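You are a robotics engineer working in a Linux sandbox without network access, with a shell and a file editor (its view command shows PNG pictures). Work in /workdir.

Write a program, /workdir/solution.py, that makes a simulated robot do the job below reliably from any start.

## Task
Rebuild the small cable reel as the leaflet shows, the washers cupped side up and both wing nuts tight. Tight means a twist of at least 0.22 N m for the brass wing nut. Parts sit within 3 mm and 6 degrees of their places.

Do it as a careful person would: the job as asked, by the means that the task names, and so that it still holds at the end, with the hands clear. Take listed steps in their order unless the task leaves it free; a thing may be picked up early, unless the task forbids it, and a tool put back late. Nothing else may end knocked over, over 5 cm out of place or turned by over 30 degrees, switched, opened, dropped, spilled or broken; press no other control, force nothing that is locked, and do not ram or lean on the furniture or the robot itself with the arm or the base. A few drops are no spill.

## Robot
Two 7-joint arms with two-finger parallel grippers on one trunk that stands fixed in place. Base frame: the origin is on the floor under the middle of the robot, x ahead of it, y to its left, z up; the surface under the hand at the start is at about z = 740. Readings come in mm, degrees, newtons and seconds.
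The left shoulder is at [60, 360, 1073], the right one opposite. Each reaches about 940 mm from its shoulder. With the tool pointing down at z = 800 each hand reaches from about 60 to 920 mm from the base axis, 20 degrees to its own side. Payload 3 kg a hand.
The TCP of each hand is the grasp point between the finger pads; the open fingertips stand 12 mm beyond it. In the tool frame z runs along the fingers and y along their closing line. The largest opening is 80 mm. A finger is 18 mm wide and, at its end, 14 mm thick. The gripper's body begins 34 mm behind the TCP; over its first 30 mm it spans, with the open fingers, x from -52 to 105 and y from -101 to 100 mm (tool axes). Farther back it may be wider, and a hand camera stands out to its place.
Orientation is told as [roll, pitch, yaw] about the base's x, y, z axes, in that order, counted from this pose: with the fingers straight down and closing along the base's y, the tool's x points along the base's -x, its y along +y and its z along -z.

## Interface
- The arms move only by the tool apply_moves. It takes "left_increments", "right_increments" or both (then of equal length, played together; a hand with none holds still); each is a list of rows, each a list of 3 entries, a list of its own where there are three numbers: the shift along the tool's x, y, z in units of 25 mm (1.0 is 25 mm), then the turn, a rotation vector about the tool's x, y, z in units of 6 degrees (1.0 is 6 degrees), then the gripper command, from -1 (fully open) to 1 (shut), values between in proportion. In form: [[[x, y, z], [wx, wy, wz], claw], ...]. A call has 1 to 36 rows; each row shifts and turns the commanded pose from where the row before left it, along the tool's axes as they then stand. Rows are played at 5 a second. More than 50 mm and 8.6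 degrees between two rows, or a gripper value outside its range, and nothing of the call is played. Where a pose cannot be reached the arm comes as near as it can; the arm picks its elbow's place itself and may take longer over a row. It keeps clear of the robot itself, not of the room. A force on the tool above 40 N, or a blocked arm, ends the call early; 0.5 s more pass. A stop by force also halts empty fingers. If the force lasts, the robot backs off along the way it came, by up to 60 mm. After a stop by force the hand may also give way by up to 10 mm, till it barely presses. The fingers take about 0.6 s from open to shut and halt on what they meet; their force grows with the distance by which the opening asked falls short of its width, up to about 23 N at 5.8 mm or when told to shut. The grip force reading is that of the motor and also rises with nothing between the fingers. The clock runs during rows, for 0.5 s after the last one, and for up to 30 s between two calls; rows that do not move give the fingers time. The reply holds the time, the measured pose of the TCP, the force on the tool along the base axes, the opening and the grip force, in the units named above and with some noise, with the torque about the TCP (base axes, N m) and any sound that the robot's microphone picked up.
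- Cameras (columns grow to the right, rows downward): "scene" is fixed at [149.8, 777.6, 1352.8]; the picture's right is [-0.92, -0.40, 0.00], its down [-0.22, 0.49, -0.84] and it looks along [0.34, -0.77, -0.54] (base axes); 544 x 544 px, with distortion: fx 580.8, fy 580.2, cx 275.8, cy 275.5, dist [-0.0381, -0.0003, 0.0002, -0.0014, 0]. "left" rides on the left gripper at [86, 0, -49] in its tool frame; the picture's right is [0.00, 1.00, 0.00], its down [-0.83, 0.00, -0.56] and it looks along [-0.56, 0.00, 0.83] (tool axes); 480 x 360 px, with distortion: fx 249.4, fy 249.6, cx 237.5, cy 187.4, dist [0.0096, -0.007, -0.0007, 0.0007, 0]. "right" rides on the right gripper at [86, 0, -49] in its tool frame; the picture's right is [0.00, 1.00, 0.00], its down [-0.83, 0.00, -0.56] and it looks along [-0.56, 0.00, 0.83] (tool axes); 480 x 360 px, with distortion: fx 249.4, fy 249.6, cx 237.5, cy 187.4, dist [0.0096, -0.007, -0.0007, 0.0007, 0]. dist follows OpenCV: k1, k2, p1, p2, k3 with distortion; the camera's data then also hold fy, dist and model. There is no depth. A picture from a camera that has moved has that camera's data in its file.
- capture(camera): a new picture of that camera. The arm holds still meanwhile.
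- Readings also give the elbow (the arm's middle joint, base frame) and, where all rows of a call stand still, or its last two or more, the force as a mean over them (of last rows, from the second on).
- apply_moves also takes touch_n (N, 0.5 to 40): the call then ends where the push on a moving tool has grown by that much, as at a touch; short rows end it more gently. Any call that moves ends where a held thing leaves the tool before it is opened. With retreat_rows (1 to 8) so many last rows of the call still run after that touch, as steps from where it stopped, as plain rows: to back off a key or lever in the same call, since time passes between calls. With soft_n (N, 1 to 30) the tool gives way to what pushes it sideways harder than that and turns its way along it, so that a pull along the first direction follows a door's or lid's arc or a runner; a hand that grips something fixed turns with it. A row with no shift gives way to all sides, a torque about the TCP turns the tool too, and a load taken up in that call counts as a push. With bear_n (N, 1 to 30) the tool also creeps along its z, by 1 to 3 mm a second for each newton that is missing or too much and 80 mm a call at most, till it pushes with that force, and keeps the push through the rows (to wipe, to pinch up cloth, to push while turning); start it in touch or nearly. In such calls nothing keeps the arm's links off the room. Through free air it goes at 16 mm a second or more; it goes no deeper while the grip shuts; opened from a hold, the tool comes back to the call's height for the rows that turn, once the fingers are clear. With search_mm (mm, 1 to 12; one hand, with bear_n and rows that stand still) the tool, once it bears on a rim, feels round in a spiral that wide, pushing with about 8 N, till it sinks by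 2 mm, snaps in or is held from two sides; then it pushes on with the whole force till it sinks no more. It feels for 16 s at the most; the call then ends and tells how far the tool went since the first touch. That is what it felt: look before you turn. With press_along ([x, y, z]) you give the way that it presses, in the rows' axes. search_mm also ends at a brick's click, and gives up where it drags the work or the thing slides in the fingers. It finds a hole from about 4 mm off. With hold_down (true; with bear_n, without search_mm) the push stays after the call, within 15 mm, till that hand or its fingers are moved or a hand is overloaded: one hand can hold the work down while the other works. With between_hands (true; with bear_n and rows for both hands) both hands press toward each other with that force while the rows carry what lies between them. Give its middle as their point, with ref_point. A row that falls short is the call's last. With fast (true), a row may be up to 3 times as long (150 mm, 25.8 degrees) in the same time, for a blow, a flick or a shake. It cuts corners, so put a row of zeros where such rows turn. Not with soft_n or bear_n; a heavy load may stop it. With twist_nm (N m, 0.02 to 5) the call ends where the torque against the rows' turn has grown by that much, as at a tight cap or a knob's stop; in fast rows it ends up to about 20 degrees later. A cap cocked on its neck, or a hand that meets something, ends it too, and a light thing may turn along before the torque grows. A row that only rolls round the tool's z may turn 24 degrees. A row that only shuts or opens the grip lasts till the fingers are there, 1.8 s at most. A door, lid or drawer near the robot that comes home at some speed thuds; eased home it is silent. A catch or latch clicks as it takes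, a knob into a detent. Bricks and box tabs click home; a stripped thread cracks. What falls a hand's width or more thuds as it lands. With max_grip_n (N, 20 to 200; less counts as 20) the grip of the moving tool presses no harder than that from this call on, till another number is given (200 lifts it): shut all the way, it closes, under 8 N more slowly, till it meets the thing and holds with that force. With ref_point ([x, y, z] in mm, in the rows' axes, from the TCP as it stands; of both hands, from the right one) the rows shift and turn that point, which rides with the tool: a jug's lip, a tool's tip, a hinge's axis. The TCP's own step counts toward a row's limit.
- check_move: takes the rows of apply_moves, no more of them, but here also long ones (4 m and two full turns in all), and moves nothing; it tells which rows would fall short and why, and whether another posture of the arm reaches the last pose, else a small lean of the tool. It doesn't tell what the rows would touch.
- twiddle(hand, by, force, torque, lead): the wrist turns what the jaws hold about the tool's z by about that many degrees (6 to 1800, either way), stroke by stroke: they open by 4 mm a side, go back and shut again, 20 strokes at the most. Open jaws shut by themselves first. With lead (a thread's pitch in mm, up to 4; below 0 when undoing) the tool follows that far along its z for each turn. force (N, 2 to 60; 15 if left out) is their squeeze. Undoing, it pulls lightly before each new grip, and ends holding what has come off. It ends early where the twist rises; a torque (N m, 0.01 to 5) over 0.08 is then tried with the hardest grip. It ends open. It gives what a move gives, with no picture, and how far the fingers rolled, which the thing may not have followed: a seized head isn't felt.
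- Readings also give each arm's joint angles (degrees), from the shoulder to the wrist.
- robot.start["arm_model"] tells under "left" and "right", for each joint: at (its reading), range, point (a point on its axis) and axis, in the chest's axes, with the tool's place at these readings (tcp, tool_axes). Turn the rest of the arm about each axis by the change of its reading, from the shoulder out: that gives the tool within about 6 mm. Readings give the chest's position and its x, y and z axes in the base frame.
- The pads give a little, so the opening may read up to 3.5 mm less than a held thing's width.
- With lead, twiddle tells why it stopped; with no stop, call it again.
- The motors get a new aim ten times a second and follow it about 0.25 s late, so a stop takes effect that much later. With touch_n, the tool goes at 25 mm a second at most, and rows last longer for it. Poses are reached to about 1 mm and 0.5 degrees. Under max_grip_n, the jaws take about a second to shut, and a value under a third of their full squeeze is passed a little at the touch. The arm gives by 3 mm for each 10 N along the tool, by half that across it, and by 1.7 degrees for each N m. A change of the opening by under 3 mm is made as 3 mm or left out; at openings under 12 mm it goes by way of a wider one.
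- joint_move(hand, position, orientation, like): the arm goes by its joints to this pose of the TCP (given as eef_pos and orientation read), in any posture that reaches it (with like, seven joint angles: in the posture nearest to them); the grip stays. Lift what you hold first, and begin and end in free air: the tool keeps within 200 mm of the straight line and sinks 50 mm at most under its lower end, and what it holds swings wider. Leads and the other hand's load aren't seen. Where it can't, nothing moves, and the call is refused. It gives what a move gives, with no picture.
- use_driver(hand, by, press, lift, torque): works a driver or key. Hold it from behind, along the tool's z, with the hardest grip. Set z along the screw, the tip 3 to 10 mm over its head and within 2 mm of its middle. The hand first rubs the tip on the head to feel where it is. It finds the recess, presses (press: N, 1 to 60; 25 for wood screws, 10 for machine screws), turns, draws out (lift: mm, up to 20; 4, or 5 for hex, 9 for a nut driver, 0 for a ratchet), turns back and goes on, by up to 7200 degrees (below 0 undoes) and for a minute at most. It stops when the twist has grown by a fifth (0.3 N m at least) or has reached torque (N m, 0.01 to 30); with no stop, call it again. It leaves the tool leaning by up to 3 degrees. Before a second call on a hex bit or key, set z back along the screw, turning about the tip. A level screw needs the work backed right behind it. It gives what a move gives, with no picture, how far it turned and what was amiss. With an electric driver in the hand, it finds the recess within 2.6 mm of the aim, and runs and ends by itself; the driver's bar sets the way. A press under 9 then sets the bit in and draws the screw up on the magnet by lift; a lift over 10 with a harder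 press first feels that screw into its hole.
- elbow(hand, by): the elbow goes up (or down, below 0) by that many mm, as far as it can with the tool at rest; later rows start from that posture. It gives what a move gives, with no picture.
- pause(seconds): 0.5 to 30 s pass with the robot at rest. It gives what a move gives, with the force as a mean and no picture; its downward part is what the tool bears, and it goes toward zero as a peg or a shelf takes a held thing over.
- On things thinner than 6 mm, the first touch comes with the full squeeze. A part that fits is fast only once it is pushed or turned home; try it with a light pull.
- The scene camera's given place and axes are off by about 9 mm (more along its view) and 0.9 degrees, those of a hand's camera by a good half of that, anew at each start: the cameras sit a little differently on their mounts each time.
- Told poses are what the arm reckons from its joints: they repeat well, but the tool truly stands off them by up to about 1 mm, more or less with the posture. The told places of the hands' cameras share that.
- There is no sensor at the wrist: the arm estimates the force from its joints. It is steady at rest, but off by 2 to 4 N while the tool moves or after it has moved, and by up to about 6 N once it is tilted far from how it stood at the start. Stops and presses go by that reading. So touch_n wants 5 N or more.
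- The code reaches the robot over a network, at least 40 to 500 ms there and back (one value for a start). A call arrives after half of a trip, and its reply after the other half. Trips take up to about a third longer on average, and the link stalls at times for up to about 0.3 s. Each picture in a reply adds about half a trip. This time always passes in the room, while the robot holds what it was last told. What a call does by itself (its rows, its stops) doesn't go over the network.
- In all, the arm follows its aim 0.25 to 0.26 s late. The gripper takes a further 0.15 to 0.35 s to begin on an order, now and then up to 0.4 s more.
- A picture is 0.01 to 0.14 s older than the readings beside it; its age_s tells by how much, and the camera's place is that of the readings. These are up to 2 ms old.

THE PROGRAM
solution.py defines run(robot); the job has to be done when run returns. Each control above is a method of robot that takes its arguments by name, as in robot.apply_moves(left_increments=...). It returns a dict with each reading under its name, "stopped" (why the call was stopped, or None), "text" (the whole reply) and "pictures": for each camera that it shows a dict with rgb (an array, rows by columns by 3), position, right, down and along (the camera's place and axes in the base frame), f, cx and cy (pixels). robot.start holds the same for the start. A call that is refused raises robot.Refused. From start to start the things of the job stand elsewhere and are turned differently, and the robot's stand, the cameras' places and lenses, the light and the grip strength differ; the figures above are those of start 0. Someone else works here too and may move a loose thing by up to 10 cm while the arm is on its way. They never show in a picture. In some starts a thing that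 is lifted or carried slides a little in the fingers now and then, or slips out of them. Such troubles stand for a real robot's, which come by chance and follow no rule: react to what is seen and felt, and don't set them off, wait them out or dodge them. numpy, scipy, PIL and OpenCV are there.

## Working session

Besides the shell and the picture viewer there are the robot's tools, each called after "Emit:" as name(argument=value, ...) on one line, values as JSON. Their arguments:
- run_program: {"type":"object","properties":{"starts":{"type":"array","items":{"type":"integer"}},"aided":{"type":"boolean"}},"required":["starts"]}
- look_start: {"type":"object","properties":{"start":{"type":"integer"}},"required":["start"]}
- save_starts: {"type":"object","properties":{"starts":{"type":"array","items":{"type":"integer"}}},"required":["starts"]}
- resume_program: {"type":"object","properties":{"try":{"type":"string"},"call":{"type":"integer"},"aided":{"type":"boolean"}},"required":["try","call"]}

Start 0 reads:
clock: 0.0
left_eef_pos: [616.9, 313.5, 1064.6]
left_orientation: [0.0, 0.0, 0.0]
left_ft_force: [0.0, 0.0, 0.0]
left_torque: [0.0, 0.0, 0.0]
left_finger_gap: 79.9
left_grasp_force: 0.1
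left_joint angles: [5.0, 2.3, -0.2, 116.7, 0.0, 61.0, 4.7]
left_elbow: [155.1, 352.2, 1386.0]
right_eef_pos: [640.8, -251.7, 1037.6]
right_orientation: [0.0, 0.0, 0.0]
right_ft_force: [0.0, 0.0, 0.0]
right_torque: [0.0, 0.0, 0.0]
right_finger_gap: 79.9
right_grasp_force: 0.1
right_joint angles: [5.8, 9.2, 5.0, 111.9, -0.9, 59.0, 11.2]
right_elbow: [189.9, -340.0, 1371.9]
chest position: [-0.1, 0.2, 1072.9]
chest axes: [[1.0, 0.0, 0.0], [0.0, 1.0, 0.0], [0.0, 0.0, 1.0]]
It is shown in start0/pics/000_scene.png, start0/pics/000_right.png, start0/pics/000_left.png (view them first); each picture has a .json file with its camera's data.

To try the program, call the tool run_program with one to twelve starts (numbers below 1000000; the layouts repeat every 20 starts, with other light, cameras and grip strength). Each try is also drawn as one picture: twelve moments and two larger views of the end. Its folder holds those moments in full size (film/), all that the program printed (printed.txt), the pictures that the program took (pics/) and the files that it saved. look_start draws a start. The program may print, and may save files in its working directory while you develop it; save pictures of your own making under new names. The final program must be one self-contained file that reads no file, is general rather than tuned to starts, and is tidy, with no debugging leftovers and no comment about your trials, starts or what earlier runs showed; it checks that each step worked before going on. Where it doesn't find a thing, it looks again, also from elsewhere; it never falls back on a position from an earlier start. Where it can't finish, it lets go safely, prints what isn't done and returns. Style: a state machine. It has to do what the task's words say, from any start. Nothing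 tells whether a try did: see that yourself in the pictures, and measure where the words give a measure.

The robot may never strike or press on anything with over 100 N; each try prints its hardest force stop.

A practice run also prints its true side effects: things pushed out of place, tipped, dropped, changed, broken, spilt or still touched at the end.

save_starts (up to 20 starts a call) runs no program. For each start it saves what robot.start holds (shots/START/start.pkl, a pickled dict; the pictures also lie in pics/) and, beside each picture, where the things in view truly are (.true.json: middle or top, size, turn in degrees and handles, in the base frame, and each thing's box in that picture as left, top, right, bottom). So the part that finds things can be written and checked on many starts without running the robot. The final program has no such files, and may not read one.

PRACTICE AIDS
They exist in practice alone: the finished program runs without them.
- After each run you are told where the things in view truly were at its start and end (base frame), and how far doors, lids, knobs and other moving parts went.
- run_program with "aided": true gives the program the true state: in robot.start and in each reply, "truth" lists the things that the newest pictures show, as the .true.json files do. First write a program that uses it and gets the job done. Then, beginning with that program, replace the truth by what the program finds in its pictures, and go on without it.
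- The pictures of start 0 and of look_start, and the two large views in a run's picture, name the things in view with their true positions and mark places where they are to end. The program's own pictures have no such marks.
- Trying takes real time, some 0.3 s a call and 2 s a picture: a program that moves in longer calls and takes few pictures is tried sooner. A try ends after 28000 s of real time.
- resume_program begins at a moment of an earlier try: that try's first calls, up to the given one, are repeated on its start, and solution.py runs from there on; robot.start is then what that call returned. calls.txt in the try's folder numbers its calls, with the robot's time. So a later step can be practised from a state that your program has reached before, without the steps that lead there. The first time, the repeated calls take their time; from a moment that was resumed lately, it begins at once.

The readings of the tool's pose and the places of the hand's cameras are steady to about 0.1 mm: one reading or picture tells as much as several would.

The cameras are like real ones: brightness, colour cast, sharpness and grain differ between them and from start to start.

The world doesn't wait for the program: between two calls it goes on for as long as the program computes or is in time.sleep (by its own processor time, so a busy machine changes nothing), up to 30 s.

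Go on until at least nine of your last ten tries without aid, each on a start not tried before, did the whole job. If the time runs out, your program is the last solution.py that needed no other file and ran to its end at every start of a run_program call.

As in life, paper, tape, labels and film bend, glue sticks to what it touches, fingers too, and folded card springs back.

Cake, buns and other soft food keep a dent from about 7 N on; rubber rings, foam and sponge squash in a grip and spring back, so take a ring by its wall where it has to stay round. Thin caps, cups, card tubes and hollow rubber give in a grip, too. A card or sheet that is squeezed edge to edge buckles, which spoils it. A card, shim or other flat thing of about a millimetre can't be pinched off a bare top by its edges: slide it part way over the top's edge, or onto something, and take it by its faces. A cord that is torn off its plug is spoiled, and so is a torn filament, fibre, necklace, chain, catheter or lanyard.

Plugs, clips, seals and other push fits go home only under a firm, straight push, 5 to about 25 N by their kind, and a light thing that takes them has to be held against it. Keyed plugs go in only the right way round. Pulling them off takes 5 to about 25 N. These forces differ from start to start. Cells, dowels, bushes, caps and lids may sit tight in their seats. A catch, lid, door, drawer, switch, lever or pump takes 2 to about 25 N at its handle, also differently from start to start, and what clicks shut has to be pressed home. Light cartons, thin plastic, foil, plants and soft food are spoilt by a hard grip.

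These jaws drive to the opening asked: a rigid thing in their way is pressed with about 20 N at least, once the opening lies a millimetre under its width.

```bash
cd /workdir; ls -laR . | head -60; nproc; free -g; python3 -c "import numpy, scipy, cv2, PIL, sys; print(sys.version, numpy.__version__, scipy.__version__, cv2.__version__)"
```

```text
.:
total 16
drwxr-xr-x  4 agent agent 4096 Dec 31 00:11 .
drwxr-xr-x 22 root  root  4096 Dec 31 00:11 ..
drwxr-xr-x  2 agent agent 4096 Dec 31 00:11 pics
drwxr-xr-x  3 agent agent 4096 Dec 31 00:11 start0

./pics:
total 8
drwxr-xr-x 2 agent agent 4096 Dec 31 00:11 .
drwxr-xr-x 4 agent agent 4096 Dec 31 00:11 ..

./start0:
total 12
drwxr-xr-x 3 agent agent 4096 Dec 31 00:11 .
drwxr-xr-x 4 agent agent 4096 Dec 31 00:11 ..
drwxr-xr-x 2 agent agent 4096 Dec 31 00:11 pics

./start0/pics:
total 888
drwxr-xr-x 2 agent agent   4096 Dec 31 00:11 .
drwxr-xr-x 3 agent agent   4096 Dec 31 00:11 ..
-rw-r--r-- 1 agent agent    270 Jan  1  1970 000_left.json
-rw-r--r-- 1 agent agent 203602 Jan  1  1970 000_left.png
-rw-r--r-- 1 agent agent    273 Jan  1  1970 000_right.json
-rw-r--r-- 1 agent agent 207372 Jan  1  1970 000_right.png
-rw-r--r-- 1 agent agent    277 Jan  1  1970 000_scene.json
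-rw-r--r-- 1 agent agent 472628 Jan  1  1970 000_scene.png
2
               total        used        free      shared  buff/cache   available
Mem:               3           0           3           0           0           3
Swap:              0           0           0
3.13.15 (main, Aug  5 2026, 12:25:43) [GCC 15.3.0] 2.3.5 1.16.1 4.12.0
```

View /workdir/start0/pics/000_scene.png

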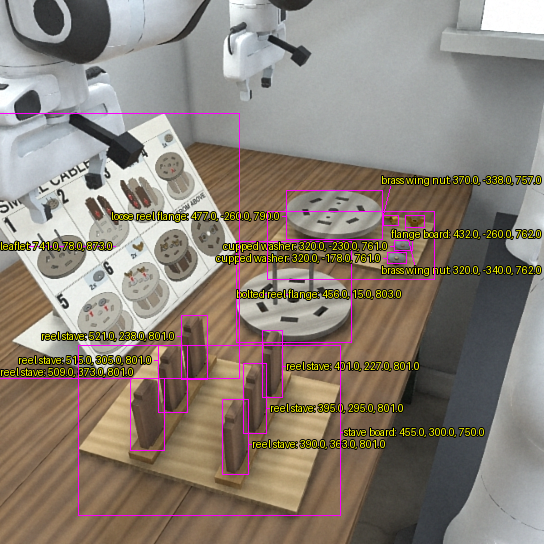

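View /workdir/start0/pics/000_right.png

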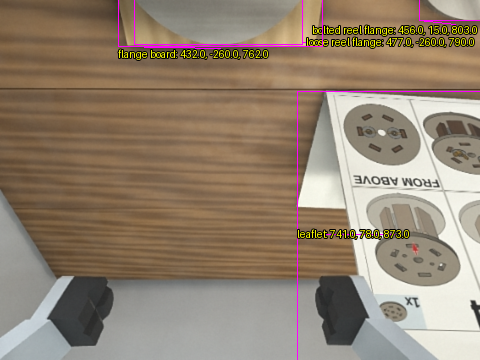

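View /workdir/start0/pics/000_left.png

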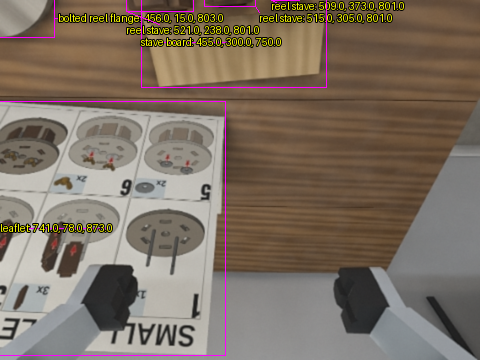

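Emit:
save_starts(starts=[0,1,2,3,4,5,6,7,8,9,10,11,12,13,14,15,16,17,18,19])

```text
shots/0: start.pkl, pics/000_scene.true.json, pics/000_right.true.json, pics/000_left.true.json
shots/1: start.pkl, pics/000_scene.true.json, pics/000_right.true.json, pics/000_left.true.json
shots/2: start.pkl, pics/000_scene.true.json, pics/000_right.true.json, pics/000_left.true.json
shots/3: start.pkl, pics/000_scene.true.json, pics/000_right.true.json, pics/000_left.true.json
shots/4: start.pkl, pics/000_scene.true.json, pics/000_right.true.json, pics/000_left.true.json
shots/5: start.pkl, pics/000_scene.true.json, pics/000_right.true.json, pics/000_left.true.json
shots/6: start.pkl, pics/000_scene.true.json, pics/000_right.true.json, pics/000_left.true.json
shots/7: start.pkl, pics/000_scene.true.json, pics/000_right.true.json, pics/000_left.true.json
shots/8: start.pkl, pics/000_scene.true.json, pics/000_right.true.json, pics/000_left.true.json
shots/9: start.pkl, pics/000_scene.true.json, pics/000_right.true.json, pics/000_left.true.json
shots/10: start.pkl, pics/000_scene.true.json, pics/000_right.true.json, pics/000_left.true.json
shots/11: start.pkl, pics/000_scene.true.json, pics/000_right.true.json, pics/000_left.true.json
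shots/12: start.pkl, pics/000_scene.true.json, pics/000_right.true.json, pics/000_left.true.json
shots/13: start.pkl, pics/000_scene.true.json, pics/000_right.true.json, pics/000_left.true.json
shots/14: start.pkl, pics/000_scene.true.json, pics/000_right.true.json, pics/000_left.true.json
shots/15: start.pkl, pics/000_scene.true.json, pics/000_right.true.json, pics/000_left.true.json
shots/16: start.pkl, pics/000_scene.true.json, pics/000_right.true.json, pics/000_left.true.json
shots/17: start.pkl, pics/000_scene.true.json, pics/000_right.true.json, pics/000_left.true.json
shots/18: start.pkl, pics/000_scene.true.json, pics/000_right.true.json, pics/000_left.true.json
shots/19: start.pkl, pics/000_scene.true.json, pics/000_right.true.json, pics/000_left.true.json
```

```bash
cd /workdir; cat start0/pics/*.json; echo; find shots | head -30; cat shots/0/pics/*scene*.true.json
```

```text
{"position": [531.4, 312.9, 1113.2], "right": [0.0011, 1.0, -0.0019], "down": [0.827, 0.0002, 0.5622], "along": [0.5622, -0.0022, -0.827], "f": 249.4, "cx": 237.5, "cy": 187.4, "fy": 249.6, "dist": [0.0096, -0.007, -0.0007, 0.0007, 0], "model": "radial", "age_s": 0.107}{"position": [555.3, -251.5, 1086.2], "right": [0.0012, 1.0, -0.0022], "down": [0.8277, 0.0003, 0.5611], "along": [0.5611, -0.0026, -0.8277], "f": 249.4, "cx": 237.5, "cy": 187.4, "fy": 249.6, "dist": [0.0096, -0.007, -0.0007, 0.0007, 0], "model": "radial", "age_s": 0.092}{"position": [149.8, 777.6, 1352.8], "right": [-0.9163, -0.4005, 0.0], "down": [-0.2151, 0.4921, -0.8435], "along": [0.3378, -0.7729, -0.5371], "f": 580.8, "cx": 275.8, "cy": 275.5, "fy": 580.2, "dist": [-0.0381, -0.0003, 0.0002, -0.0014, 0], "model": "radial", "age_s": 0.076}
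shots
shots/3
shots/3/start.pkl
shots/3/pics
shots/3/pics/000_scene.png
shots/3/pics/000_left.json
shots/3/pics/000_left.png
shots/3/pics/000_scene.json
shots/3/pics/000_scene.true.json
shots/3/pics/000_right.true.json
shots/3/pics/000_right.png
shots/3/pics/000_left.true.json
shots/3/pics/000_right.json
shots/8
shots/8/start.pkl
shots/8/pics
shots/8/pics/000_scene.png
shots/8/pics/000_left.json
shots/8/pics/000_left.png
shots/8/pics/000_scene.json
shots/8/pics/000_scene.true.json
shots/8/pics/000_right.true.json
shots/8/pics/000_right.png
shots/8/pics/000_left.true.json
shots/8/pics/000_right.json
shots/5
shots/5/start.pkl
shots/5/pics
shots/5/pics/000_scene.png
shots/5/pics/000_left.json
{"time_s": 0.0, "things": [{"name": "bolted reel flange", "centre": [456.0, 15.0, 803.0], "size": [200.0, 200.0, 126.0], "yaw": 45.0, "tilt": 0, "foot_top_z": [740.0, 866.0], "box": [236, 241, 351, 342]}, {"name": "reel stave", "centre": [390.0, 363.0, 801.0], "size": [12.0, 46.0, 102.0], "yaw": 5.0, "tilt": 0, "foot_top_z": [750.0, 852.0], "box": [222, 399, 248, 474]}, {"name": "reel stave", "centre": [395.0, 295.0, 801.0], "size": [12.0, 46.0, 102.0], "yaw": 5.0, "tilt": 0, "foot_top_z": [750.0, 852.0], "box": [243, 363, 266, 433]}, {"name": "reel stave", "centre": [401.0, 227.0, 801.0], "size": [12.0, 46.0, 102.0], "yaw": 5.0, "tilt": 0, "foot_top_z": [750.0, 852.0], "box": [262, 330, 282, 397]}, {"name": "reel stave", "centre": [509.0, 373.0, 801.0], "size": [12.0, 46.0, 102.0], "yaw": 5.0, "tilt": 0, "foot_top_z": [750.0, 852.0], "box": [130, 378, 164, 450]}, {"name": "reel stave", "centre": [515.0, 305.0, 801.0], "size": [12.0, 46.0, 102.0], "yaw": 5.0, "tilt": 0, "foot_top_z": [750.0, 852.0], "box": [158, 345, 187, 412]}, {"name": "reel stave", "centre": [521.0, 238.0, 801.0], "size":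 [12.0, 46.0, 102.0], "yaw": 5.0, "tilt": 0, "foot_top_z": [750.0, 852.0], "box": [181, 315, 207, 379]}, {"name": "loose reel flange", "centre": [477.0, -260.0, 790.0], "size": [200.0, 200.0, 12.0], "yaw": -90.0, "tilt": 0, "foot_top_z": [784.0, 796.0], "box": [286, 190, 382, 239]}, {"name": "cupped washer", "centre": [320.0, -178.0, 761.0], "size": [36.0, 36.0, 5.0], "yaw": -90.0, "tilt": 0, "foot_top_z": [759.0, 764.0], "box": [387, 252, 406, 263]}, {"name": "cupped washer", "centre": [320.0, -230.0, 761.0], "size": [36.0, 36.0, 5.0], "yaw": -90.0, "tilt": 0, "foot_top_z": [759.0, 764.0], "box": [394, 240, 412, 250]}, {"name": "brass wing nut", "centre": [370.0, -338.0, 757.0], "size": [39.0, 16.0, 21.0], "yaw": 139.0, "tilt": 90, "foot_top_z": [749.0, 765.0], "box": [383, 215, 398, 225]}, {"name": "brass wing nut", "centre": [320.0, -340.0, 762.0], "size": [39.0, 16.0, 21.0], "yaw": 0.0, "tilt": 0, "foot_top_z": [752.0, 773.0], "box": [405, 215, 424, 227]}, {"name": "flange board", "centre": [432.0, -260.0, 762.0], "size": [220.0, 300.0, 44.0], "yaw": -90.0, "tilt": 0, "foot_top_z": [740.0, 784.0], "box": [267, 211, 434, 279]}, {"name": "stave board", "centre": [455.0, 300.0, 750.0], "size": [220.0, 300.0, 21.0], "yaw": -85.0, "tilt": 0, "foot_top_z": [740.0, 761.0], "box": [78, 345, 340, 515]}, {"name": "leaflet", "centre": [741.0, 78.0, 873.0], "size": [420.0, 193.0, 265.0], "yaw": -93.0, "tilt": 0, "foot_top_z": [740.0, 1005.0], "box": [-5, 113, 239, 378]}]}
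```

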